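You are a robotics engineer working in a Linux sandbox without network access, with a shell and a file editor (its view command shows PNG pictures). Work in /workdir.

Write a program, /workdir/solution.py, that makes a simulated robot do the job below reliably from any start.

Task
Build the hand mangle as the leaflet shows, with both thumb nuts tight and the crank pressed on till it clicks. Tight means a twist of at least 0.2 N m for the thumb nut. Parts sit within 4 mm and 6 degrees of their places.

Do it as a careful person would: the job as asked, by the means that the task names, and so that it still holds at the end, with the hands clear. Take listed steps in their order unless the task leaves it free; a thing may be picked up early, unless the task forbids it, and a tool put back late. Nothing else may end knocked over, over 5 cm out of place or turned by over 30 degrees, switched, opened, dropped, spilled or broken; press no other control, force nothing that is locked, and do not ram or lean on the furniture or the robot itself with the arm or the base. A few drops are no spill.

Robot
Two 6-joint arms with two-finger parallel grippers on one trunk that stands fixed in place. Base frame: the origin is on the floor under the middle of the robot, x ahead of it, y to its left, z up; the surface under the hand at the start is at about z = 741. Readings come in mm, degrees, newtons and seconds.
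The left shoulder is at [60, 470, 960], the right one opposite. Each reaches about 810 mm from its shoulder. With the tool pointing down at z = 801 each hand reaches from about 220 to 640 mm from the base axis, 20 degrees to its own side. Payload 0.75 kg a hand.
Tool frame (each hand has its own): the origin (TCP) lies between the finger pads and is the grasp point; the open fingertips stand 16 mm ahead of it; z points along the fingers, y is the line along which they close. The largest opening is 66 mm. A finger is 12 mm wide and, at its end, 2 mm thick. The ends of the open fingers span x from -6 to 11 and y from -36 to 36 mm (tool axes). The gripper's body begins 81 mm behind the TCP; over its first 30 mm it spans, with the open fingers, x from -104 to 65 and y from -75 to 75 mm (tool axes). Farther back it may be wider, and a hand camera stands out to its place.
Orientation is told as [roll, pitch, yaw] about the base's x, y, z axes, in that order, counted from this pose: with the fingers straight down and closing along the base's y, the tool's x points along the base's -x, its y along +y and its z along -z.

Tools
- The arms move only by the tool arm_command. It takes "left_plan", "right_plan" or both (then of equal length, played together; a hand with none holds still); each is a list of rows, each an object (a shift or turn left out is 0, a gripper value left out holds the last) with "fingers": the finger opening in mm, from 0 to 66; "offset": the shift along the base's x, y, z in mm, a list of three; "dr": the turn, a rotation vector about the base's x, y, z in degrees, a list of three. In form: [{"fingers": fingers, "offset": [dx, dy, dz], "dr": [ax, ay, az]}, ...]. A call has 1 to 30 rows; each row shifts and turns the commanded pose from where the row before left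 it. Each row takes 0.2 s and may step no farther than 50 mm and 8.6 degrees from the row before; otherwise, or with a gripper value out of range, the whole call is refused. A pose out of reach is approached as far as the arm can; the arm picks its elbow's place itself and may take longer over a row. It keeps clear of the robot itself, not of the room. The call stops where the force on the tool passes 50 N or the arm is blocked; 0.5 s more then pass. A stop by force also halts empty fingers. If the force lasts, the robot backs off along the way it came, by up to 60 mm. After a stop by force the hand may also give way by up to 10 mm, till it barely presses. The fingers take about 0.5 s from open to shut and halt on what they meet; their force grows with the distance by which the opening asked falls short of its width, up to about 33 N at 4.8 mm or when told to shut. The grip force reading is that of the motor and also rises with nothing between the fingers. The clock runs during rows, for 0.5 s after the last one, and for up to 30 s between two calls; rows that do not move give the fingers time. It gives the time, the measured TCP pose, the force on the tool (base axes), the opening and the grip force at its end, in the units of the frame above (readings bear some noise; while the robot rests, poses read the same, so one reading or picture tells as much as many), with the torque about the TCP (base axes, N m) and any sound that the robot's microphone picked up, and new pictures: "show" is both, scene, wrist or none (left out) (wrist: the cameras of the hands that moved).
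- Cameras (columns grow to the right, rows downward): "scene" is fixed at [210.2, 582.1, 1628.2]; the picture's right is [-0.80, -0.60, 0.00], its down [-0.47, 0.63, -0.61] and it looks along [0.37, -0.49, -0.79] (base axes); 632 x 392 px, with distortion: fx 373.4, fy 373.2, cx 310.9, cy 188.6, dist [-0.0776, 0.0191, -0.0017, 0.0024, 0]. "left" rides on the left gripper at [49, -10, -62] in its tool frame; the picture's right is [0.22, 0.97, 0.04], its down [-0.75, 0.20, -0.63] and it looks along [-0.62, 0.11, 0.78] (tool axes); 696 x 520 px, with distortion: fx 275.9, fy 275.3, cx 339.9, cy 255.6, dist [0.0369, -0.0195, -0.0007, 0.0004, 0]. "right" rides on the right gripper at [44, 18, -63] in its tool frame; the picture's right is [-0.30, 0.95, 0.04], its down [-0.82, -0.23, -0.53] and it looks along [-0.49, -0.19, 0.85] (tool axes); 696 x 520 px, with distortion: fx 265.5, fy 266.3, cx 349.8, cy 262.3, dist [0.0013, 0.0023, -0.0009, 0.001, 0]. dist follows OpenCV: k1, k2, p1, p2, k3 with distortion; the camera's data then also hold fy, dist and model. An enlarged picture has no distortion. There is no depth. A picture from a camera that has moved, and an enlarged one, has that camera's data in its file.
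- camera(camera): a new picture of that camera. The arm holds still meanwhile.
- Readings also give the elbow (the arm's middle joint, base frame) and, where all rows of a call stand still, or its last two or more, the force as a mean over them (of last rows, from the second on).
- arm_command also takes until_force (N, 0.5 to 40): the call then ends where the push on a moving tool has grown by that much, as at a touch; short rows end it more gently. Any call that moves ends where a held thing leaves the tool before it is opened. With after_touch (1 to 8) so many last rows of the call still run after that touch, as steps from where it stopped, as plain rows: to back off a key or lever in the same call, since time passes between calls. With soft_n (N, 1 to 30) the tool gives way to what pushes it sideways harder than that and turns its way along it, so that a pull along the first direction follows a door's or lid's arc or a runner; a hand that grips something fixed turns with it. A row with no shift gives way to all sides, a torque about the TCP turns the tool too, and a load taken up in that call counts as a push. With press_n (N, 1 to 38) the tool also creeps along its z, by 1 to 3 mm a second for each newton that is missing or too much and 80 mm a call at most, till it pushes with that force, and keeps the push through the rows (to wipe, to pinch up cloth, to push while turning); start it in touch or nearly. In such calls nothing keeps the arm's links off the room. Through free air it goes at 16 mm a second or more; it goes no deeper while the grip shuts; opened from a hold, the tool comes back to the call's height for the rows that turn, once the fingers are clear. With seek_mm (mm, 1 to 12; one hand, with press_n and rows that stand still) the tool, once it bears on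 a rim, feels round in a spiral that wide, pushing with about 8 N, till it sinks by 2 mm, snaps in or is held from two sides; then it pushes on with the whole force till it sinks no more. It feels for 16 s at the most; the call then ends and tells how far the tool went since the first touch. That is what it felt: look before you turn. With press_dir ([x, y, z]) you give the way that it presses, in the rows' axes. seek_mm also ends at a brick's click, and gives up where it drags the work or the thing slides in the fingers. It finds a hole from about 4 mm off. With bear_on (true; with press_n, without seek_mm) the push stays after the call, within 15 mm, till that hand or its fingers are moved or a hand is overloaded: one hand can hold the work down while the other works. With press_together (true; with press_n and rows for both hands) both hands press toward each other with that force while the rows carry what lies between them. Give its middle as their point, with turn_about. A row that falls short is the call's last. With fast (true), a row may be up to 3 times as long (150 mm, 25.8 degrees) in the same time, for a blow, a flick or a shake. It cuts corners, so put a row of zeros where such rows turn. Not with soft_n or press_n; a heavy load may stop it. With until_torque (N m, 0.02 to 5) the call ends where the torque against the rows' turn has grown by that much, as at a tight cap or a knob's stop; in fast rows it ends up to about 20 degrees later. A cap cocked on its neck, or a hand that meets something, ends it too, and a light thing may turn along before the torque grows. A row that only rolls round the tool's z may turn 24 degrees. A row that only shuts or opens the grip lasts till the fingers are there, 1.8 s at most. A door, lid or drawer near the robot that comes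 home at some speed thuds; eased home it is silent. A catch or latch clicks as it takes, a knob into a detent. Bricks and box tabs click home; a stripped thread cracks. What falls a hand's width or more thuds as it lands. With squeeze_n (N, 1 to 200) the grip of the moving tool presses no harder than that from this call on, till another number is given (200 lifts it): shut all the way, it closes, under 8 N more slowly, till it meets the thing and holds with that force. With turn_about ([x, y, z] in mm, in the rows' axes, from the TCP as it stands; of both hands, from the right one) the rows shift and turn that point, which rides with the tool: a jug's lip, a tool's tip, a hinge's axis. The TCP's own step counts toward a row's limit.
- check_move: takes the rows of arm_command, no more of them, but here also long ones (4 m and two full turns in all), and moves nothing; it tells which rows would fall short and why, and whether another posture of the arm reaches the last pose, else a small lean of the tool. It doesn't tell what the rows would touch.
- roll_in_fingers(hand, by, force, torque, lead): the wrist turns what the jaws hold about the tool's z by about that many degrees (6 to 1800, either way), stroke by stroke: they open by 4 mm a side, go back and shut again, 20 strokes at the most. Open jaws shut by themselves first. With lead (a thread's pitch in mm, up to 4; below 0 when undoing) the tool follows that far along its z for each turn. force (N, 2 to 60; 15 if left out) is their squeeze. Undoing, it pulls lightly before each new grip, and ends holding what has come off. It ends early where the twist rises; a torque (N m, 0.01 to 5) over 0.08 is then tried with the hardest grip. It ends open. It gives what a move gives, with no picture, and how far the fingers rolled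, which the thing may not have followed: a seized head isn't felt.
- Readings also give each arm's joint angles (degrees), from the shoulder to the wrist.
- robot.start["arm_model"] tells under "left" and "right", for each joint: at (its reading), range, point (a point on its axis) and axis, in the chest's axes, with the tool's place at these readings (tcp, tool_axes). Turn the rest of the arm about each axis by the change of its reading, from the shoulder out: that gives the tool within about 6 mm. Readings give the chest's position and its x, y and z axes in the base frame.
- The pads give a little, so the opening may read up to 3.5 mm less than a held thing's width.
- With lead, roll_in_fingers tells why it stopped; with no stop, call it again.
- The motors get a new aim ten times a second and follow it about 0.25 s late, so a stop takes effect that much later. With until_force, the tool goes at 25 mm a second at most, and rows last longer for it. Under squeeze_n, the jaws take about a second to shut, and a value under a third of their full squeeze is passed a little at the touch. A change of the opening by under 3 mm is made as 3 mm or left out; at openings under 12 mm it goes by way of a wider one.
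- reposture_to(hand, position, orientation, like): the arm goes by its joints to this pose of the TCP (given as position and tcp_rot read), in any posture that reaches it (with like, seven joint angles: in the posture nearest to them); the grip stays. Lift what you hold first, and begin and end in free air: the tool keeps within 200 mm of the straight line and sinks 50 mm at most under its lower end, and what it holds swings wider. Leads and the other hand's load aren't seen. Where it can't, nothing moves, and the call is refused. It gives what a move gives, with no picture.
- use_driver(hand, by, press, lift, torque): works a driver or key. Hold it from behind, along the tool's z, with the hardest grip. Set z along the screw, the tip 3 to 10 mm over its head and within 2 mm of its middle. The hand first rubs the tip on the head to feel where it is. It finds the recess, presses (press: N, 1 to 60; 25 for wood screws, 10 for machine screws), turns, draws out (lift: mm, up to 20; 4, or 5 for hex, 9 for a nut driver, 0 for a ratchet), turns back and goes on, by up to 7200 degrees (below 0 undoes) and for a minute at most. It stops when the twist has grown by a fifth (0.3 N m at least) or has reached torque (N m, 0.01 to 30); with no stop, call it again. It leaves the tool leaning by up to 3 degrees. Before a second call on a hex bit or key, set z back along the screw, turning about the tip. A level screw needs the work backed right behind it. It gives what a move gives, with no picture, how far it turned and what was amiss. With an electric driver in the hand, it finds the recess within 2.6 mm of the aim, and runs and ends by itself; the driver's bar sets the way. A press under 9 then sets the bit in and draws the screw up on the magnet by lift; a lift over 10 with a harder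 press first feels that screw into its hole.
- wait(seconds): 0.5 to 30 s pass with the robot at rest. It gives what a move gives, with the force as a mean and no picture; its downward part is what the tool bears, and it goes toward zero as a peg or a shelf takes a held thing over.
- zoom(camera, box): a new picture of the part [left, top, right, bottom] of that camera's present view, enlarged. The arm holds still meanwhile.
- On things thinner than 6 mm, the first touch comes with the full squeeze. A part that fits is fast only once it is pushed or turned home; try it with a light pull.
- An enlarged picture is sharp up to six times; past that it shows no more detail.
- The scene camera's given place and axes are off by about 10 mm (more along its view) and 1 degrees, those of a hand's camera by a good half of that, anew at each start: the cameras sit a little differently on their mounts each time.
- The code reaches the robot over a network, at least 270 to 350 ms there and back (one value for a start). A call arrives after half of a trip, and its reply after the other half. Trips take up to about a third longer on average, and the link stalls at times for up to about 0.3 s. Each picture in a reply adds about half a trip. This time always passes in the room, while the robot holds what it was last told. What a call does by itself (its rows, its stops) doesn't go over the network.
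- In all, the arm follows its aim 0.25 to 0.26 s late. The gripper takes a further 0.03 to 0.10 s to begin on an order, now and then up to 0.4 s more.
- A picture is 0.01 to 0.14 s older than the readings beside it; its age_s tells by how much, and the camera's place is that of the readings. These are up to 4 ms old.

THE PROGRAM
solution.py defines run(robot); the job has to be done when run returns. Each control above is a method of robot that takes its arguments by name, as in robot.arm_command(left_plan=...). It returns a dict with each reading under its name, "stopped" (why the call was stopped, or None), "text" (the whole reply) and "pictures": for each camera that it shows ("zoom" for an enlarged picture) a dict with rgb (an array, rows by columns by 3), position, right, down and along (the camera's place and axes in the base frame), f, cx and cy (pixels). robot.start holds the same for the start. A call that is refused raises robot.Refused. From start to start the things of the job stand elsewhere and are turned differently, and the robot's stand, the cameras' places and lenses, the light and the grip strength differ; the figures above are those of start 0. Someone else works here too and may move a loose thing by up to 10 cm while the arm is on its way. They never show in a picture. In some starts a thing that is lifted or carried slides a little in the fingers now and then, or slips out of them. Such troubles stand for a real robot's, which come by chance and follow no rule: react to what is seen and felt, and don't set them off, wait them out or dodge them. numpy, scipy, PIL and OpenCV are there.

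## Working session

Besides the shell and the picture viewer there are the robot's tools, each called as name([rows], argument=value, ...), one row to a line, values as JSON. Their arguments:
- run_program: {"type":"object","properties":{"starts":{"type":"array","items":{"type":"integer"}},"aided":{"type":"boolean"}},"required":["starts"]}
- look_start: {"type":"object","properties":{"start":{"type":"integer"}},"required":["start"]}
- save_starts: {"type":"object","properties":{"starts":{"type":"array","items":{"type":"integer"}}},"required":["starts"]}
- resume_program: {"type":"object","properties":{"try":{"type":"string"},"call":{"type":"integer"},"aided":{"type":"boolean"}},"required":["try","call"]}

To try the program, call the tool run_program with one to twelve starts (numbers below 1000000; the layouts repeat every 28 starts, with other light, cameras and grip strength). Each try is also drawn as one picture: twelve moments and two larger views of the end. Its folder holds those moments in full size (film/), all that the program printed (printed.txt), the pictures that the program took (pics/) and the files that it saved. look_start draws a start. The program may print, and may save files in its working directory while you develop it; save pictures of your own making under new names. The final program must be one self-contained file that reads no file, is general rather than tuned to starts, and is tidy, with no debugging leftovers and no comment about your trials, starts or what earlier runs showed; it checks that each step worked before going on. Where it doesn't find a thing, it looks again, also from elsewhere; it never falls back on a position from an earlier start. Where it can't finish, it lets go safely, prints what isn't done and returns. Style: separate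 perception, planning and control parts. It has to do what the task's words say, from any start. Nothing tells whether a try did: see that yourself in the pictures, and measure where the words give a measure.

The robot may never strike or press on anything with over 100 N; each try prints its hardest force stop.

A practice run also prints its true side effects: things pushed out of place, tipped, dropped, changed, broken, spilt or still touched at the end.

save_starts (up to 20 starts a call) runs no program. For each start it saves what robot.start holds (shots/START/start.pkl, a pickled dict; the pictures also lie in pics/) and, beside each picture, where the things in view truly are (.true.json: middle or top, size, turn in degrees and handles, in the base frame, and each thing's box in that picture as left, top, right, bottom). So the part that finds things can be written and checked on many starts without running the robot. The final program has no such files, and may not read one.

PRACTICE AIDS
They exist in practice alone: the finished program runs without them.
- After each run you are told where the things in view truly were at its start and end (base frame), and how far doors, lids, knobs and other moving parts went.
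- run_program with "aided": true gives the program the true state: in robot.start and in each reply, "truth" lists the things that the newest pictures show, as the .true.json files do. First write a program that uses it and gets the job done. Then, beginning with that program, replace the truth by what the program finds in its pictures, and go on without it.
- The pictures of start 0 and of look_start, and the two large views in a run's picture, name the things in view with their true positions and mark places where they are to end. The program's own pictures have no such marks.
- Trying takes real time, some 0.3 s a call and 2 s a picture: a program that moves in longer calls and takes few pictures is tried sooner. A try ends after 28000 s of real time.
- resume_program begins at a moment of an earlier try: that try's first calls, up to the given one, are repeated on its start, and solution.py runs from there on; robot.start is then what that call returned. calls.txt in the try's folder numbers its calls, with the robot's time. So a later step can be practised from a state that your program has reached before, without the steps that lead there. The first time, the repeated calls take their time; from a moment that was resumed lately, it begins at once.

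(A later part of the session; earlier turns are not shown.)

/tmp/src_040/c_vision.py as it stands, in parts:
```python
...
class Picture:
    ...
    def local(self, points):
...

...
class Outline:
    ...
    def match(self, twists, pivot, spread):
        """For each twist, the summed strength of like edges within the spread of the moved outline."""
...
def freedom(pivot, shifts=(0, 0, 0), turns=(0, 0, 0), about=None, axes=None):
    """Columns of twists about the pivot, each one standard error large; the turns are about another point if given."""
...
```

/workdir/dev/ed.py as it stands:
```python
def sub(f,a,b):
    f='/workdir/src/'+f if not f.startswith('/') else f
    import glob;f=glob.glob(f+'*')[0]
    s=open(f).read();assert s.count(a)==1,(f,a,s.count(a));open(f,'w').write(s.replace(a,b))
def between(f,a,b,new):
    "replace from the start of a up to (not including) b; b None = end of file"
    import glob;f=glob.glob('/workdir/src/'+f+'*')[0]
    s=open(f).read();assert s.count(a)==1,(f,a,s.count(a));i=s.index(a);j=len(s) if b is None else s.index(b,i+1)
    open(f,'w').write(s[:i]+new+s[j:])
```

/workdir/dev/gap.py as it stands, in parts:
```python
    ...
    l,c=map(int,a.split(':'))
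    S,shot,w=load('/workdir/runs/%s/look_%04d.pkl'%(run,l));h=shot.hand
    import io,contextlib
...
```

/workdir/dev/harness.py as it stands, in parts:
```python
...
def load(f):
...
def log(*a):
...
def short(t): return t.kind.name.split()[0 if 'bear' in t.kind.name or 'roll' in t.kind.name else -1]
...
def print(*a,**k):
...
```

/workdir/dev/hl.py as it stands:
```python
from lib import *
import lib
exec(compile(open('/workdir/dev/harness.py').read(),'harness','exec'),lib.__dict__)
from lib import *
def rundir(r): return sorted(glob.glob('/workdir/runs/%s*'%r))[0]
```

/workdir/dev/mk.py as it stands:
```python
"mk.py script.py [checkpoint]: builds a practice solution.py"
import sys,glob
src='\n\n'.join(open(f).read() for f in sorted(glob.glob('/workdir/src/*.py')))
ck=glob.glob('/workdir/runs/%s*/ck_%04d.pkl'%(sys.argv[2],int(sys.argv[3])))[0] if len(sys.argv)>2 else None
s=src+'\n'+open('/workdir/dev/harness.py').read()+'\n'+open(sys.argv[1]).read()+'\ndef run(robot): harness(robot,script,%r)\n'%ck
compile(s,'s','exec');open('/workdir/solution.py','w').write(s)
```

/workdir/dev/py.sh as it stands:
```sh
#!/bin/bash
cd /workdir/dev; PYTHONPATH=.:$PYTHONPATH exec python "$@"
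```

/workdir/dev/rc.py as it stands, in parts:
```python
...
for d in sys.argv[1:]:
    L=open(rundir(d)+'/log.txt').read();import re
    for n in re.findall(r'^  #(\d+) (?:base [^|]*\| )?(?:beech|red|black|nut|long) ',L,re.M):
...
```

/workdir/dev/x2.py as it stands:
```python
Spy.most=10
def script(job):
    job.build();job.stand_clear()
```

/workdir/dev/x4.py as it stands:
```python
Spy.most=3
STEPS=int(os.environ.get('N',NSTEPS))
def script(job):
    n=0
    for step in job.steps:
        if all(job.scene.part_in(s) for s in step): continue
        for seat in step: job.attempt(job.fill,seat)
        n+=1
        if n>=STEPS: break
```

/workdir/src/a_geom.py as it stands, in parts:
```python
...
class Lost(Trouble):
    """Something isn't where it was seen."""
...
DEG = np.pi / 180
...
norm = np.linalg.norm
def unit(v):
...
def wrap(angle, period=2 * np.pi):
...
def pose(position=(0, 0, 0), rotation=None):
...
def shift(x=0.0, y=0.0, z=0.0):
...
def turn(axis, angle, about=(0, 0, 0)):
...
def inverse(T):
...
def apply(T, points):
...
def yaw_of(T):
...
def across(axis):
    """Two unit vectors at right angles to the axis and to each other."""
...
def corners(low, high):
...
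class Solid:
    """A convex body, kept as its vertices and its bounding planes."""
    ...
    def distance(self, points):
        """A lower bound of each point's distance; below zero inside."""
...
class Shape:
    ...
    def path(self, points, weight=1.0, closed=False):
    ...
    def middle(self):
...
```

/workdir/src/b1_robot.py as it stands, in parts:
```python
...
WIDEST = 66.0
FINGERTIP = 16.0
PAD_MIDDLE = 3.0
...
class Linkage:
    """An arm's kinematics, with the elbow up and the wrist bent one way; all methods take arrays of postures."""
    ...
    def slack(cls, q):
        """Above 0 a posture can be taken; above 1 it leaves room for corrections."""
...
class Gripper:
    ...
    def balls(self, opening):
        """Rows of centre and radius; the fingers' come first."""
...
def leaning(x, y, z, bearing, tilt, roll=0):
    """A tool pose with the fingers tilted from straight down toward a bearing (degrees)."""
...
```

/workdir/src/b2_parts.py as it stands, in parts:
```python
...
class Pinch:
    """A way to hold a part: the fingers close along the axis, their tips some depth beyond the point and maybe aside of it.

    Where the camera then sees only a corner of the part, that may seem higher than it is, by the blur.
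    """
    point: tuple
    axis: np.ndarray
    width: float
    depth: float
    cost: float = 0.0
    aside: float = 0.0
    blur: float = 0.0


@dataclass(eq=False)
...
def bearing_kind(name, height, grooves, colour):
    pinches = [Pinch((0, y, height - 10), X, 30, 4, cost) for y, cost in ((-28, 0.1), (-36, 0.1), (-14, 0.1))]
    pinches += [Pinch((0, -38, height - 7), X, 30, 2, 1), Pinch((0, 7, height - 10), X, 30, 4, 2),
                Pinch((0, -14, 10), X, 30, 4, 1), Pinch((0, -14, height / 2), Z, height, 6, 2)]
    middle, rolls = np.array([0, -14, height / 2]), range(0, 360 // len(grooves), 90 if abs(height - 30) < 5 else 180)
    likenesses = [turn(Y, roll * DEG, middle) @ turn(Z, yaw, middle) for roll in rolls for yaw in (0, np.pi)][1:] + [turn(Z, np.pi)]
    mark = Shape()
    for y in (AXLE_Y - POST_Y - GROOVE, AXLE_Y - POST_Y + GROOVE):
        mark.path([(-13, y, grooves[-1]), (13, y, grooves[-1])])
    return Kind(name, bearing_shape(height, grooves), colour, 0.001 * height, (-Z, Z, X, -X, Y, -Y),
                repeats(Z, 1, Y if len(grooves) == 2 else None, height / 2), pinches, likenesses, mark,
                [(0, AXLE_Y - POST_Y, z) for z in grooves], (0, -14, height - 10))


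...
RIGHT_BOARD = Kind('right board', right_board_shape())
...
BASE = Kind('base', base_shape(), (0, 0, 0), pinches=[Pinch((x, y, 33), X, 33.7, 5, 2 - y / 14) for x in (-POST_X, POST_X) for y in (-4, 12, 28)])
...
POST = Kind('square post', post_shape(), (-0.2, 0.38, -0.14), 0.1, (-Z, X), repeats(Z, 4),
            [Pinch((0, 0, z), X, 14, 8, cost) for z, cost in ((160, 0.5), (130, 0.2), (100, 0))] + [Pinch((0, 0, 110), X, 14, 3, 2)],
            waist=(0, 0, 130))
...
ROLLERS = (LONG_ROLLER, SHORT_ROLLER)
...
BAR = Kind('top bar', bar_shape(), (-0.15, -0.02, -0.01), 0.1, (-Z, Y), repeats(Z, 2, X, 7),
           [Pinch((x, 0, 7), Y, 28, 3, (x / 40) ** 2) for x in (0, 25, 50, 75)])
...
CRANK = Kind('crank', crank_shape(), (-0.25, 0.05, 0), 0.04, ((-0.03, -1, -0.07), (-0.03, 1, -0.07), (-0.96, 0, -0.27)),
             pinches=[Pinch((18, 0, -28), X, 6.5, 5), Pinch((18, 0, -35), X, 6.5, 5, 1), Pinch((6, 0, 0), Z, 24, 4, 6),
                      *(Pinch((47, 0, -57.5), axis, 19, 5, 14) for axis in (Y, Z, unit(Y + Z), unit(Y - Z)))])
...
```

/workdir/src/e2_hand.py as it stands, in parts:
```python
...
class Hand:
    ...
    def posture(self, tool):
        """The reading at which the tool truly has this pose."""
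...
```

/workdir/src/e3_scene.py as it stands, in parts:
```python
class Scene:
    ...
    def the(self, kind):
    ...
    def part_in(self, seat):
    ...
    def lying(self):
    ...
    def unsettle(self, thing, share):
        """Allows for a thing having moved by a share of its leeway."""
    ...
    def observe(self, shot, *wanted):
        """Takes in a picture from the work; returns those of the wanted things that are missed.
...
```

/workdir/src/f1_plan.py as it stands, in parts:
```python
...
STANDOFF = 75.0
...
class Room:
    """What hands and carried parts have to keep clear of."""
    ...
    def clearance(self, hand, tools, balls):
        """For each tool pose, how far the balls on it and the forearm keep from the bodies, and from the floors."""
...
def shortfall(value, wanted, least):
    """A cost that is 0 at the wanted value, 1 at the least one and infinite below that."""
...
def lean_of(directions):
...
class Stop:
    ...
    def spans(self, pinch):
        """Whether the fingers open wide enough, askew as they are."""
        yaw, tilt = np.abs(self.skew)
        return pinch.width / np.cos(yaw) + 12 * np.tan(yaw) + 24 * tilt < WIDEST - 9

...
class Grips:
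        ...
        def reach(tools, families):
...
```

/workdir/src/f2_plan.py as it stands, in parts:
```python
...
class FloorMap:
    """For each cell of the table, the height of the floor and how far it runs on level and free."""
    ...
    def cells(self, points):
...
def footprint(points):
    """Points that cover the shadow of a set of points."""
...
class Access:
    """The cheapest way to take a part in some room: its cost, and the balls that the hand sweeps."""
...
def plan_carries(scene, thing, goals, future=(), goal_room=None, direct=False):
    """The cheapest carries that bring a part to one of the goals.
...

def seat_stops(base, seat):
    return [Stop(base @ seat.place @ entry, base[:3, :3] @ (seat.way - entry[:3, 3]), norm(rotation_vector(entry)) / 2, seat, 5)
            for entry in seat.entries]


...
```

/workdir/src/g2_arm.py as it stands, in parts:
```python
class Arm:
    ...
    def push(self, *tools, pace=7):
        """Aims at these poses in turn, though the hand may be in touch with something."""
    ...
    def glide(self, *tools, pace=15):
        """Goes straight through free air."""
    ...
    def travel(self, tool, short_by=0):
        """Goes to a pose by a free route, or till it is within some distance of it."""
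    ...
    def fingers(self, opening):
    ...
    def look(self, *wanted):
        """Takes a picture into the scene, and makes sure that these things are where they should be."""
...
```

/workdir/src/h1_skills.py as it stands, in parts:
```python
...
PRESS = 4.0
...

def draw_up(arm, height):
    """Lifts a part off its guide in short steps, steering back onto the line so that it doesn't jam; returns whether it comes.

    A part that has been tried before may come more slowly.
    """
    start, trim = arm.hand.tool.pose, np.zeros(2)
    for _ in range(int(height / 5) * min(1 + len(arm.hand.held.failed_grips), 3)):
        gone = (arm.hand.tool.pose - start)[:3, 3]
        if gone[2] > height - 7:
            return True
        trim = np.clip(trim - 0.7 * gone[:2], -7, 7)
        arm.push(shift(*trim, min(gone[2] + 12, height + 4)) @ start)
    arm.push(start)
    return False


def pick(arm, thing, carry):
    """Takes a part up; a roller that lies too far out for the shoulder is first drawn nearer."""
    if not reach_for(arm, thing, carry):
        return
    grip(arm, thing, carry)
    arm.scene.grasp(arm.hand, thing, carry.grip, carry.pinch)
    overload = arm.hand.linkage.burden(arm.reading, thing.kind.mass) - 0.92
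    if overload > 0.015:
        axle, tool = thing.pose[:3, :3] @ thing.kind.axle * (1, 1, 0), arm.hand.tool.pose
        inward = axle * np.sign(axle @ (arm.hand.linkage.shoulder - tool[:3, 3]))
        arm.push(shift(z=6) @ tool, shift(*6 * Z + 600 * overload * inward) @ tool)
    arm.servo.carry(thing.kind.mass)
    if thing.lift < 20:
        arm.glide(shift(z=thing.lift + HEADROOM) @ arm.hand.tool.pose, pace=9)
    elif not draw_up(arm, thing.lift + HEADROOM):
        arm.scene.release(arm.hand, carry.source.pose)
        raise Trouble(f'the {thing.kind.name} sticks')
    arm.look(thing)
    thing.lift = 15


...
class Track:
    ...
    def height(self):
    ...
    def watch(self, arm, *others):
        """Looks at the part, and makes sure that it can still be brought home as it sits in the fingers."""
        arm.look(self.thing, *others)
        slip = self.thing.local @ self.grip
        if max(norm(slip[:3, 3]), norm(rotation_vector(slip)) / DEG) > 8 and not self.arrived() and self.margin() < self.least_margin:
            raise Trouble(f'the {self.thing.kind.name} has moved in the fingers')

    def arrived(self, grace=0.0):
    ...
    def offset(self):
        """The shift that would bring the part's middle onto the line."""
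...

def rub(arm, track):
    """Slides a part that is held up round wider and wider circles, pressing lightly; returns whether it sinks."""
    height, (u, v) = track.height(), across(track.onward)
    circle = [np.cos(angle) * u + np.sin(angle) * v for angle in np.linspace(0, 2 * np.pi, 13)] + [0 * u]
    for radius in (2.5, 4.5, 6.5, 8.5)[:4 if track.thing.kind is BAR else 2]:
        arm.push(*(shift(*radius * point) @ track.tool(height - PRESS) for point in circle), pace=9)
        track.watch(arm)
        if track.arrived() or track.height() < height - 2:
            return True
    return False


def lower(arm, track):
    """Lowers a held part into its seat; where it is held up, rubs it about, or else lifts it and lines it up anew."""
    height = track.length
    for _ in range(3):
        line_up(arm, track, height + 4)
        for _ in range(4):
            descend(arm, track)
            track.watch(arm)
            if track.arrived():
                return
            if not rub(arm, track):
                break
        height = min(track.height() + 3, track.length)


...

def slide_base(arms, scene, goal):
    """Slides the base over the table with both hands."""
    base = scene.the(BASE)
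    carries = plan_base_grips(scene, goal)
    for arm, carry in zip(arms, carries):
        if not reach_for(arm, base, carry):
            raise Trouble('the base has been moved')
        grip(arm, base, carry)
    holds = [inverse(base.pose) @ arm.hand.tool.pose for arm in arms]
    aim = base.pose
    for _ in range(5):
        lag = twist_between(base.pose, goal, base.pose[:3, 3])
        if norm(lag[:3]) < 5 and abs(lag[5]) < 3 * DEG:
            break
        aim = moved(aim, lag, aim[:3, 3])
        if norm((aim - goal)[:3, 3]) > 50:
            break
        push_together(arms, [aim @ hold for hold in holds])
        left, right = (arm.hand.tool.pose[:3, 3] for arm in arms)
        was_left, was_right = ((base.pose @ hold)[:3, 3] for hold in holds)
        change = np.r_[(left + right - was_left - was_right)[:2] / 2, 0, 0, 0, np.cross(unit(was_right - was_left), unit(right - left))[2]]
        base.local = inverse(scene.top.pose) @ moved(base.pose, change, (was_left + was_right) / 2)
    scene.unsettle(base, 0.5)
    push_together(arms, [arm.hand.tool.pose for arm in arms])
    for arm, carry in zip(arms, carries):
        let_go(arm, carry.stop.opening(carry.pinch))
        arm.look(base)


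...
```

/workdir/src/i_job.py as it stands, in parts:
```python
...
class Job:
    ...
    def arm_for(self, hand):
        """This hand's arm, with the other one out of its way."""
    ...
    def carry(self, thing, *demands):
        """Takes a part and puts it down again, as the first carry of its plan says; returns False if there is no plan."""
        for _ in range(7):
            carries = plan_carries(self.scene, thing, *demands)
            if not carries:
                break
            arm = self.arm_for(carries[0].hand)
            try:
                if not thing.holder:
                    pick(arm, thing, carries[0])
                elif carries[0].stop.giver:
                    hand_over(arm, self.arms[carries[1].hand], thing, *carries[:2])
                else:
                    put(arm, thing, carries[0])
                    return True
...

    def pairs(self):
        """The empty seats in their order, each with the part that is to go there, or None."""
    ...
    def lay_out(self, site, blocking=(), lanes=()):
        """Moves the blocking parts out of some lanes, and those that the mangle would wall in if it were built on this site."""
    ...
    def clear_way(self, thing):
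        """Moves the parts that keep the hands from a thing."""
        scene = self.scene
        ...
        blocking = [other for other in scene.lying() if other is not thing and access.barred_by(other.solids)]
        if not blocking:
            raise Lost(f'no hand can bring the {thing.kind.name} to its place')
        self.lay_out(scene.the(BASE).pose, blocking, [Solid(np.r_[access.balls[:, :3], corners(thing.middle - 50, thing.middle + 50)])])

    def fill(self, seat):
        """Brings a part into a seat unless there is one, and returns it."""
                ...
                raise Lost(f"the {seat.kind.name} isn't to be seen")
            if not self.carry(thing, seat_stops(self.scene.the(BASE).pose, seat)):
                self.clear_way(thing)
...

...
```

View /workdir/m.png

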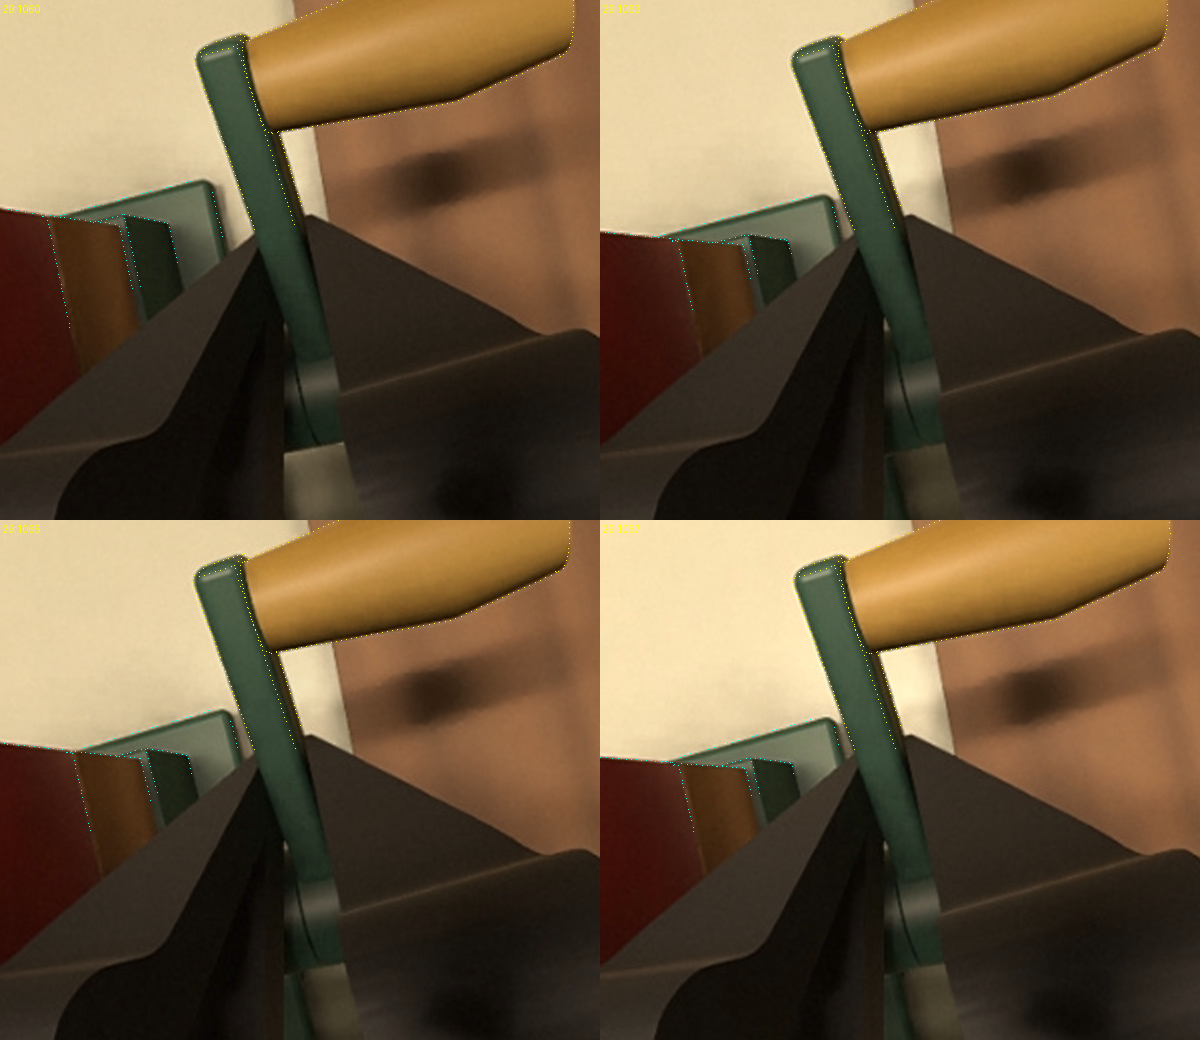

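```bash
cd /workdir/dev; cat > /tmp/x.py <<'E'
from hl import *
import re
lib.log=lambda *a:None
for d in sorted(glob.glob('/workdir/runs/0[45]*')):
    if not os.path.exists(d+'/log.txt'): continue
    L=open(d+'/log.txt').read().split('\n')
    for i,l in enumerate(L):
        if l.startswith('PUT crank') and 'seat' in l:
            seg=list(itertools.takewhile(lambda x:not x.startswith(('PUT','PICK','TROU','HAND','SWING')) and 'snap' not in x,L[i+1:]))
            k=[j for j,x in enumerate(seg) if 'miss' in x]
            if not k: continue
            n=int(re.match(r'\s*#(\d+)',[x for x in seg[:k[0]] if 'crank*' in x][-1])[1])
            try: S,shot,w=load(d+'/look_%04d.pkl'%n)
            except Exception as e: continue
            t=S.the(CRANK);S.observe(shot,t)
            F=S.estimate.freedom(t,S.the(BASE),t.pose[:3,3]);sig=norm(S.the(BASE).pose[:3,:3].T@F[:3],axis=1)
            arr=[x for x in seg if 'arrived' in x]
            ok=[x for x in arr if 'True' in x]
            print(d[14:].replace('_start',':'),'hub',t.local[:3,3].round(),'sig',sig,'fails',len(arr)-len(ok),re.sub(' +',' ',ok[0][18:50]) if ok else '')
E
./py.sh /tmp/x.py
```

```text
041:0 hub [-24. -18.  21.] sig [0.7 1.1 0.6] fails 0 
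041:13 hub [-24. -18.  16.] sig [0.7 1.  0.5] fails 0 
041:5 hub [-36.  61.  -8.] sig [1.  1.6 0.8] fails 0 
041:7 hub [-24. -18.  20.] sig [0.9 1.1 0.6] fails 1 
042:3 hub [-33. -19.  13.] sig [0.7 1.2 0.6] fails 0 
042:4 hub [-21. -18.  24.] sig [0.5 0.6 0.6] fails 0 
042:6 hub [-24. -18.   0.] sig [0.7 1.  0.7] fails 0 
042:8 hub [30. 18. 25.] sig [0.4 0.8 0.5] fails 0 
047:8 hub [30. 18. 24.] sig [0.4 0.7 0.5] fails 0 
047:8 hub [31. 18. 25.] sig [0.4 0.7 0.5] fails 0 
047:8 hub [-24. -18.   5.] sig [0.7 1.1 0.7] fails 0 
048:8 hub [-22. -19.   5.] sig [0.6 0.8 1. ] fails 0  h 0.7 [ 0.7 -0.8 -0.7 -0.7 -0.3
049:8 hub [30. 18. 25.] sig [0.4 0.7 0.5] fails 3  h 3.7 [ 3.7 1.8 -0.5 0.3 0.1
050:8 hub [-22. -19.   5.] sig [0.6 0.7 0.9] fails 0  h -0.4 [-0.4 -1.3 -0.3 -0.5 0.
051:10 hub [-27. -18.  -8.] sig [0.7 0.8 0.7] fails 4  h 4.2 [ 4.2 -1.9 -2.1 0. -0.3
051:12 hub [-23. -19.  15.] sig [0.5 0.8 0.7] fails 3  h 0.2 [ 0.2 0.8 -2.4 -0.4 -0.1
052:15 hub [-25. -18.  14.] sig [0.7 0.9 0.7] fails 2  h 1.1 [ 1.1 0.8 -0.9 -0.1 -0.2
052:17 hub [-28. -18.   9.] sig [0.5 0.6 0.5] fails 3  h 0.6 [ 0.7 0.8 -1.2 -0.1 -0.7
053:18 hub [-23. -19.  19.] sig [0.6 0.7 0.7] fails 1  h 3.4 [ 3.4 0.7 -0.8 -0.2 -0. 
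053:19 hub [-23. -18.  12.] sig [0.6 1.  0.7] fails 2  h -0.7 [-0.7 0.2 -1.8 -0.1 -0.
053:44 hub [-26. -18.  12.] sig [0.6 0.9 0.7] fails 0  h -3.9 [-3.9 -0.3 0.1 -0.7 -0.
053:44 hub [-26. -18.  11.] sig [0.5 0.9 0.7] fails 0  h -6.0 [-6. 0.1 0.2 0.1 0.
053:44 hub [-24. -18.   4.] sig [0.6 0.8 1. ] fails 0  h -4.3 [-4.3 0.2 -0.5 0.3 -0.
053:44 hub [-24. -18.   5.] sig [0.6 0.8 1. ] fails 0  h -5.0 [-5. 0.1 -0.9 0.3 -0.
053:44 hub [30. 19. 10.] sig [0.4 0.5 0.6] fails 0  h -3.4 [-3.4 0.1 1.4 -0.1 0.
053:44 hub [30. 19. 10.] sig [0.4 0.5 0.6] fails 0  h -3.0 [-3. 0.9 -0.2 -0. -0.
053:44 hub [29. 19. 22.] sig [0.4 0.6 0.6] fails 0  h -3.7 [-3.7 0.6 0.3 0.4 -0.
054:28 hub [-24. -18.   1.] sig [0.6 1.  0.7] fails 6  h -1.1 [-1. 2.5 -1. -1.1 -0.
054:29 hub [-25. -18.   9.] sig [0.5 0.7 0.9] fails 10 
054:29 hub [-27. -18.   9.] sig [0.6 0.8 0.9] fails 11  h 3.6 [ 3.6 -0.6 -1.1 -0.8 -0.1
054:31 hub [-25. -18.   1.] sig [0.6 0.8 0.9] fails 2  h -0.9 [-0.9 0.9 -0. 1.1 -1.
054:70 hub [-22. -18.  10.] sig [0.5 0.8 0.6] fails 0  h -1.4 [-1.4 0.7 -1.5 -0.7 -0.
```

```bash
cd /workdir/dev; cat > /tmp/e.py <<'E'
from ed import *
between('h1','def draw_up','def pick','''def draw_up(arm, height):
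    """Lifts a part off its guide in short steps, steering back onto the line so that it doesn't jam; returns whether it comes.

    A post in a holder is first turned square to that, and is given up before it takes the board along.
    A part that has been tried before may come more slowly.
    """
    thing, start, board = arm.hand.held, arm.hand.tool.pose, arm.scene.the(RIGHT_BOARD)
    foot, patience, trim, rise = thing.pose[:3, 3], min(1 + len(thing.failed_grips), 3), np.zeros(2), 0.0
    in_holder = thing.kind is POST and any(solid.distance(foot + 10 * Z) < 0 for solid in board.solids)
    if in_holder:
        start = turn(Z, wrap(yaw_of(board.pose) - yaw_of(thing.pose), np.pi / 2), foot) @ start
        arm.push(start)
    for _ in range(int(height / 5) * patience):
        aim = min(rise + 12, height + 4)
        arm.push(shift(*trim, aim) @ start)
        *aside, rise = thing.pose[:3, 3] - foot
        trim = np.clip(trim - 0.7 * np.array(aside), -7, 7)
        if rise > height - 7:
            return True
        if in_holder and rise < 20 and aim - rise > 3.5 + 2.5 * patience:
            break
    arm.push(start)
    return False


''')
sub('h1','''/ DEG) > 8 and not''','''/ DEG) > 12 and not''')
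between('h1','def rub','def lower','''def rub(arm, track):
    """Slides a part that is held up round wider and wider circles, pressing lightly; returns whether it sinks.

    A level push makes the soft arm drift aside, which is made up for.
    """
    kind, height, (u, v) = track.thing.kind, track.height(), across(track.onward)
    centre = 0.5 * track.offset() * (kind is CRANK)
    circle = [np.cos(angle) * u + np.sin(angle) * v for angle in np.linspace(0, 2 * np.pi, 13)] + [0 * u]
    for radius in (2.5, 4.5, 6.5, 8.5)[:4 if kind in (BAR, CRANK) else 2]:
        arm.push(*(shift(*centre + radius * point) @ track.tool(height - PRESS) for point in circle), pace=9)
        track.watch(arm)
        if track.arrived() or track.height() < height - 2:
            return True
    return False


''')
sub('h1','''def slide_base(''','''def drag(arm, thing, hold, way):
    """Slides a part over the table by pressing on its top with the shut fingertips."""
    arm.fingers(0)
    arm.travel(thing.pose @ hold @ shift(z=-STANDOFF))
    arm.look(thing)
    tool = thing.pose @ hold
    arm.glide(shift(z=15) @ tool)
    arm.push(shift(z=-10) @ tool, shift(*way - 10 * Z) @ tool)
    thing.local = inverse(thing.parent.pose) @ shift(*(arm.hand.tool.pose - tool)[:2, 3]) @ thing.pose
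    arm.scene.unsettle(thing, 1)
    arm.glide(shift(*way + 40 * Z) @ tool)
    arm.fingers(WIDEST)
    arm.look(thing)


def slide_base(''')
sub('f2','''def seat_stops(''','''def plan_drag(scene, thing):
    """The nearer hand, its tool's pose against a part with the shut fingertips on top, and a shift that brings that into better reach."""
    hand = min(scene.hands.values(), key=lambda hand: norm(hand.linkage.shoulder - thing.middle))
    room, points, out = Room(scene, thing), apply(thing.pose, thing.kind.shape.vertices), (thing.middle - hand.linkage.shoulder) * (1, 1, 0)
    floor, shadow, pull = FloorMap(scene, room.bodies), footprint(points), unit(out) * np.sign(450 - norm(out))
    plumb = thing.middle - 6 * pull + np.arange(40, -20, -0.5)[:, None] * Z
    spot = plumb[np.maximum(np.min([solid.distance(plumb) for solid in thing.solids], 0), 0).argmin()]
    tools = np.array([leaning(*spot, np.arctan2(out[1], out[0]) / DEG, *angles) for angles in itertools.product(range(-24, 61, 6), range(0, 360, 30))])
    costs = shortfall(Linkage.slack(hand.posture(tools)), 1.5, 0.6) + lean_of(tools[:, :3, 2]) + lean_of(tools[:, :3, :3] @ unit(-hand.gripper.lens))
    for length, angle in itertools.product((80, 55, 30), (0, 25, -25, 50, -50)):
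        way = length * apply(turn(Z, angle * DEG), pull)
        heights = floor.height[floor.cells(shadow + np.linspace(0, way, 9)[:, None])]
        gaps = np.min([room.clearance(hand, shift(*share * way) @ tools, hand.gripper.balls(13)) for share in (0, 0.5, 1)], (0, 1))
        totals = costs + shortfall(gaps, 15, 2)
        if ((heights <= heights[0]) & (heights > 0))[:, heights[0] > 0].all() and np.isfinite(totals.min()) and thing.kind is not POST:
            return hand, inverse(thing.pose) @ tools[totals.argmin()], way
    raise Lost(f'no hand can bring the {thing.kind.name} to its place')


def seat_stops(''')
sub('i_job','''        """Moves the parts that keep the hands from a thing."""''','''        """Moves the parts that keep the hands from a thing; if there are none, drags it into better reach."""''')
sub('i_job','''        if not blocking:
            raise Lost(f'no hand can bring the {thing.kind.name} to its place')
        self.lay_out(scene.the(BASE).pose, blocking, [Solid(np.r_[access.balls[:, :3], corners(thing.middle - 50, thing.middle + 50)])])
''','''        if blocking:
            self.lay_out(scene.the(BASE).pose, blocking, [Solid(np.r_[access.balls[:, :3], corners(thing.middle - 50, thing.middle + 50)])])
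        else:
            hand, hold, way = plan_drag(scene, thing)
            drag(self.arm_for(hand), thing, hold, way)
''')
sub('b2','''by the blur.
    """''','''by the blur.
    run is how far the faces run on to either side.
    """''')
sub('b2','''    blur: float = 0.0
''','''    blur: float = 0.0
    run: float = 40.0
''')
sub('b2','''Pinch((0, -14, height / 2), Z, height, 6, 2)]
''','''Pinch((0, -14, height / 2), Z, height, 6, 2)]
    pinches = [replace(pinch, run=32 - abs(pinch.point[1] + 14)) for pinch in pinches]
''')
sub('f1','''        """Whether the fingers open wide enough, askew as they are."""
        yaw, tilt = np.abs(self.skew)
        return pinch.width / np.cos(yaw) + 12 * np.tan(yaw) + 24 * tilt < WIDEST - 9''','''        """Whether the fingers open wide enough and both meet their faces, askew as they are."""
        yaw, tilt = np.abs(self.skew)
        return pinch.width / np.cos(yaw) + 12 * np.tan(yaw) + 24 * tilt < WIDEST - 9 and pinch.width * np.tan(yaw) + 12 < 2 * pinch.run''')
E
./py.sh /tmp/e.py; grep ^CK ../runs/054_start30/log.txt | tail -12 | tr '\n' ' '; grep ^CK ../runs/054_start72/log.txt | sed -n 10,18p | tr '\n' ' '
cat > /tmp/x.py <<'E'
from hl import *
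for n in (242,294,346):
    f=glob.glob('/workdir/runs/054_start30/ck_%04d.pkl'%n)
    if not f: continue
    job=load(f[0]);S=job.scene;seat,t=job.pairs()[0]
    c=plan_carries(S,t,seat_stops(S.the(BASE).pose,seat))
    print(n,t.middle,[(x.pinch.point,np.array(x.source.skew)/DEG) for x in c])
    try:
        h,hold,way=plan_drag(S,t);T=t.pose@hold;print(way,lean_of(T[:3,2])/DEG,h.posture(T)/DEG)
    except Trouble as e: print(e)
E
./py.sh /tmp/x.py
```

```text
CK 242 beech CK 252 survey CK 294 beech CK 304 survey CK 346 beech CK 346 survey CK 382 beech CK 382 survey CK 417 beech CK 417 survey CK 452 beech CK 452 end CK 169 pan CK 186 pan CK 212 post CK 232 post CK 270 survey CK 326 post CK 326 survey CK 361 post CK 361 survey 242 [ 772.1 -383.4  756.4] [((0, -14, 23), array([38., 22.])), ((0, -36, 23), array([0., 0.]))]
no hand can bring the beech bearing to its place
294 [ 782.3 -382.   756.7] []
no hand can bring the beech bearing to its place
346 [ 804.1 -386.5  757. ] []
no hand can bring the beech bearing to its place
```

```bash
cd /workdir/dev; cat > /tmp/x.py <<'E'
from hl import *
job=load('/workdir/runs/054_start30/ck_0242.pkl');S=job.scene;seat,thing=job.pairs()[0]
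print([(lib.short(t),t.middle.round()) for t in S.things if norm(t.middle-thing.middle)<330])
room=Room(S,thing);floor=FloorMap(S,room.bodies)
h=floor.height;im=np.uint8(np.where(h>0,100+20*(h-S.level),0));im[floor.cells(footprint(apply(thing.pose,thing.kind.shape.vertices)))]=255
cv2.imwrite('/workdir/m.png',cv2.resize(im[30:230,100:],None,fx=3,fy=3,interpolation=0))
E
./py.sh /tmp/x.py
```

```text
[('board', array([ 448., -347.,  758.])), ('red', array([ 470., -311.,  769.])), ('crank', array([ 692., -476.,  751.])), ('beech', array([ 772., -383.,  756.]))]
```

View /workdir/m.png

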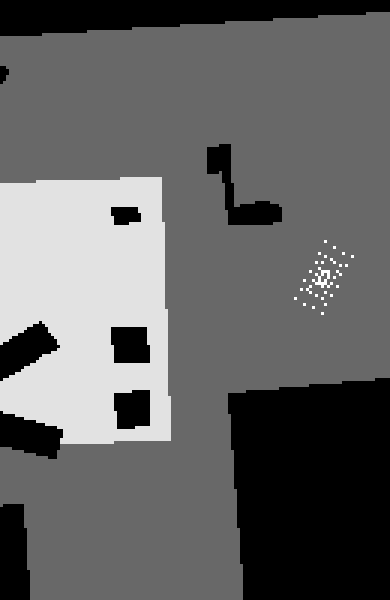

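```bash
cd /workdir/dev; cat > /tmp/e.py <<'E'
from ed import *
between('f2','def plan_drag','def seat_stops','''def plan_drag(scene, thing):
    """The nearer hand, its tool's pose against a part with the shut fingertips on top, and a shift that brings that into better reach."""
    hand = min(scene.hands.values(), key=lambda hand: norm(hand.linkage.shoulder - thing.middle))
    room, out = Room(scene, thing), (thing.middle - hand.linkage.shoulder) * (1, 1, 0)
    floor, shadow, pull = FloorMap(scene, room.bodies), footprint(thing.skin), unit(out) * np.sign(450 - norm(out))
    plumb = thing.middle - 6 * pull + np.arange(40, -20, -0.5)[:, None] * Z
    spot = plumb[np.min([solid.distance(plumb) for solid in thing.solids], 0).clip(0).argmin()]
    tools = np.array([leaning(*spot, np.arctan2(out[1], out[0]) / DEG, *angles) @ shift(-PAD_MIDDLE, 0, -FINGERTIP)
                      for angles in itertools.product(range(-24, 61, 6), range(0, 360, 30))])
    costs = shortfall(Linkage.slack(hand.posture(tools)), 1.5, 0.6) + lean_of(tools[:, :3, 2]) + lean_of(tools[:, :3, :3] @ unit(-hand.gripper.lens))
    for length, angle in itertools.product((80, 55, 30) if thing.kind is not POST else (), (0, 25, -25, 50, -50)):
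        way = length * apply(turn(Z, angle * DEG), pull)
        heights = floor.height[floor.cells(shadow + np.linspace(0, way, 9)[:, None])]
        gaps = np.min([room.clearance(hand, shift(*share * way) @ tools, hand.gripper.balls(13)) for share in (0, 0.5, 1)], (0, 1))
        totals = costs + shortfall(gaps, 15, 2)
        if ((heights <= heights[0]) & (heights > 0))[:, heights[0] > 0].all() and np.isfinite(totals.min()):
            return hand, inverse(thing.pose) @ tools[totals.argmin()], way
    raise Lost(f'no hand can bring the {thing.kind.name} to its place')


''')
sub('h1','''    arm.push(shift(z=-10) @ tool, shift(*way - 10 * Z) @ tool)''','''    arm.push(shift(z=-7) @ tool, shift(*way - 7 * Z) @ tool)''')
E
./py.sh /tmp/e.py
cat > /tmp/x.py <<'E'
from hl import *
for n in (242,294,346):
    f=glob.glob('/workdir/runs/054_start30/ck_%04d.pkl'%n)
    job=load(f[0]);S=job.scene;seat,t=job.pairs()[0]
    try:
        h,hold,way=plan_drag(S,t);T=t.pose@hold;print(way,lean_of(T[:3,2])/DEG,h.posture(T)/DEG)
    except Trouble as e: print(e)
E
./py.sh /tmp/x.py; cat mk4.sh
```

```text
[-79.4  -9.7   0. ] 41.99999999999998 [  7.2  63.6  47.8  -3.5  28.1 147.4]
[-79.4  -9.7   0. ] 47.999999999999964 [  7.2  64.   50.4  -3.2  19.2 147.1]
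no hand can bring the beech bearing to its place
# mk4.sh run call nsteps
sed "s/NSTEPS/$3/" /workdir/dev/x4.py > /tmp/x4_.py; python /workdir/dev/mk.py /tmp/x4_.py $1 $2
```

```bash
cd /workdir/dev; cat > /tmp/e.py <<'E'
from ed import *
sub('f2','''            return hand, inverse(thing.pose) @ tools[totals.argmin()], way
    raise Lost(f'no hand can bring the {thing.kind.name} to its place')
''','''            return hand, inverse(thing.pose) @ tools[totals.argmin()], way
    return None, None, None
''')
sub('i_job','''thing; if there are none, drags it into better reach."""''','''thing."""''')
between('i_job','''        if blocking:
            self.lay_out''','''    def fill''','''        if not blocking:
            raise Lost(f'no hand can bring the {thing.kind.name} to its place')
        self.lay_out(scene.the(BASE).pose, blocking, [Solid(np.r_[access.balls[:, :3], corners(thing.middle - 50, thing.middle + 50)])])

    def draw_near(self, thing):
        """Drags a part into better reach if it could at best be taken far askew."""
        if Access(self.scene, thing, Room(self.scene, *self.scene.lying())).cost > 13:
            hand, hold, way = plan_drag(self.scene, thing)
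            if hand:
                drag(self.arm_for(hand), thing, hold, way)

''')
sub('i_job','''        for _ in range(7):
            if self.scene.part_in(seat):''','''        for number in range(7):
            if self.scene.part_in(seat):''')
sub('i_job','''            if not self.carry(thing, seat_stops(self''','''            if not (number or thing.holder or thing.kind in ROLLERS):
                self.draw_near(thing)
            if not self.carry(thing, seat_stops(self''')
E
./py.sh /tmp/e.py
cat > /tmp/x.py <<'E'
from hl import *
job=load('/workdir/runs/054_start30/ck_0242.pkl');S=job.scene;seat,t=job.pairs()[0];print(Access(S,t,Room(S,*S.lying())).cost)
for f in sorted(glob.glob('/tmp/ex_*.pkl')):
    S,_=load(f)
    print(f[8:-4],[(lib.short(t),int(c),t.middle[:2].round()) for t in S.lying() for c in [min(99,Access(S,t,Room(S,*S.lying())).cost)] if c>7])
E
./py.sh /tmp/x.py | sed 's/array//g'; cat x4.py
```

```text
14.091768743966927
041_start0 [('beech', 99, ([630., -40.])), ('crank', 7, ([ 604., -412.]))]
041_start1 []
041_start13 []
041_start3 []
041_start4 [('beech', 9, ([ 768., -402.]))]
041_start5 [('nut', 10, ([623., -94.])), ('crank', 13, ([ 629., -259.]))]
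041_start7 [('beech', 99, ([ 772., -261.])), ('crank', 7, ([ 612., -377.]))]
042_start3 []
042_start4 [('beech', 9, ([ 768., -402.]))]
042_start6 [('crank', 9, ([ 756., -398.]))]
042_start8 []
051_start10 [('red', 7, ([ 615., -128.])), ('crank', 12, ([ 687., -413.]))]
051_start11 []
051_start12 []
051_start9 [('crank', 14, ([ 733., -375.]))]
052_start14 [('beech', 8, ([ 214., -395.]))]
052_start15 [('beech', 11, ([ 758., -291.]))]
052_start16 [('crank', 8, ([ 240., -383.]))]
052_start17 [('crank', 8, ([ 650., -406.]))]
053_start18 [('beech', 7, ([ 643., -303.]))]
053_start19 [('black', 8, ([ 691., -344.]))]
053_start42 [('beech', 8, ([ 213., -396.]))]
053_start44 [('crank', 7, ([ 238., -381.]))]
Spy.most=3
STEPS=int(os.environ.get('N',NSTEPS))
def script(job):
    n=0
    for step in job.steps:
        if all(job.scene.part_in(s) for s in step): continue
        for seat in step: job.attempt(job.fill,seat)
        n+=1
        if n>=STEPS: break
```

```bash
cd /workdir/dev; cat > /tmp/e.py <<'E'
from ed import *
sub('f2','''    spot = plumb[np.min([solid.distance(plumb) for solid in thing.solids], 0).clip(0).argmin()]
''','''    spots = plumb[np.min([solid.distance(plumb) for solid in thing.solids], 0) < 0]
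    if thing.kind in (POST, *ROLLERS) or not len(spots):
        return None, None, None
''')
sub('f2','leaning(*spot, np','leaning(*spots[0], np')
sub('f2','(80, 55, 30) if thing.kind is not POST else ()','(80, 55, 30)')
sub('i_job','not (number or thing.holder or thing.kind in ROLLERS)','not (number or thing.holder)')
E
./py.sh /tmp/e.py; grep -h "^TROUBLE" ../runs/0[45]*/log.txt | sed -E 's/TROUBLE [0-9]+ //; s/[0-9]+/N/g; s/(left|right) //' | cut -c1-110 | sort | uniq -c | sort -rn | head -40
```

```text
     12 Trouble("the drip pan doesn't go into its place") put
      9 Lost('the fingers close to N mm on the beech bearing') pick>grip
      9 Lost('stopped in row N (hand): the force on the tool passed its limit at N N (the readings are from after the 
      7 Lost('stopped in row N (hand): the held thing left the tool; the commanded pose is now the measured one') make
      7 Lost('no hand can bring the square post to its place') clear_way
      6 Trouble('there is no room to put the drip pan down') free_hands>lay_aside>plan_aside
      6 Trouble('no hand gets a useful hold of the drip pan') 
      6 Lost("the camera doesn't show the beech bearing in its place") pick>reach_for>look
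      5 Trouble('the fingers are held up on their way round the black bearing') pick>reach_for>close_in
      5 Trouble("the crank doesn't click on") put>press_on
      5 Lost('stopped in row N (hand): the held thing left the tool; the commanded pose is now the measured one') pick
      5 Lost("the camera doesn't show the beech bearing in its place") pick>reach_for>close_in>look
      4 Trouble('the fingers are held up on their way round the pressure spring') pick>reach_for>close_in
      4 Trouble('no hand can turn the crank') hang>plan_swing
      4 Trouble("the hand can't take hold of the base") make_room>slide_base>plan_base_grips
      4 Lost('stopped in row N (hand): the held thing left the tool; the commanded pose is now the measured one') put>
      4 Lost('no hand can bring the beech bearing to its place') clear_way
      3 Trouble('the square post sticks') pick
      3 Trouble('the fingers close to N mm on the beech bearing') pick>grip
      3 Trouble('a pose is out of reach of the arm') hang>swing>push>line
      3 Trouble("the long axle roller doesn't go into its place") put
      3 Lost('stopped in row N (hand): the arm was blocked (hand on something outside); the commanded pose is now the 
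      3 Lost("the camera doesn't show the crank in its place") hang>swing>reach_for>look
      2 Trouble('there is no room to put the drip pan down') stand_clear>free_hands>lay_aside>plan_aside
      2 Trouble('the beech bearing has moved in the fingers') put>lower>watch
      2 Trouble("the top bar doesn't go into its place") put
      2 Trouble("the crank doesn't hang down") hang
      2 Trouble("the beech bearing doesn't go into its place") put
      2 Lost("the camera doesn't show the base in its place") put>press_on>look
      2 Lost("the camera doesn't show the base in its place") put>bring_over>look
      1 Trouble('the top bar has moved in the fingers') put>lower>watch
      1 Trouble('the pressure spring has moved in the fingers') put>lower>line_up>watch
      1 Trouble('the fingers are held up on their way round the washer') pick>reach_for>close_in
      1 Trouble('the fingers are held up on their way round the drip pan') pick>reach_for>close_in
      1 Trouble('the fingers are held up on their way round the drip pan') make_room>lay_out>pick>reach_for
      1 Trouble('the fingers are held up on their way round the crank') pick>reach_for>close_in
      1 Trouble('a pose is out of reach of the arm') tighten>screw_down>push>line
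      1 Trouble('a pose is out of reach of the arm') put>push>line
      1 Trouble('a pose is out of reach of the arm') put>leave>let_go>glide>push>line
      1 Trouble("the red bearing doesn't go into its place") put
```

```bash
cd /workdir/dev; grep -E "^TROUBLE.*left the tool" ../runs/0[45]*/log.txt | sed -E 's/..\/runs\///; s/\/log.txt:TROUBLE//; s/Lost.*\) //' ; python mk.py x2.py; python - <<'E'
import ast,sys
s=open('/workdir/solution.py').read();print(len(s))
E
python -m pyflakes ../solution.py 2>&1 | head -5
```

```text
041_start1 468 pick>glide>push
041_start13 517 pick>glide>push
041_start4 67 make_room>slide_base>push_together
041_start4 124 make_room>slide_base>push_together
041_start4 280 put>bring_over>travel
041_start7 1097 pick>reach_for>travel
042_start4 67 make_room>slide_base>push_together
042_start4 124 make_room>slide_base>push_together
042_start4 760 pick>glide>push
051_start10 891 tighten>screw_down>turn_once>fingers
051_start9 202 put>bring_over>travel
052_start14 85 make_room>slide_base>push_together
052_start14 143 make_room>slide_base>push_together
052_start15 303 put>bring_over>travel
052_start15 468 put>bring_over>travel
052_start16 117 make_room>slide_base>push_together
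053_start19 331 pick>glide>push
167627
python3.13: No module named pyflakes
```

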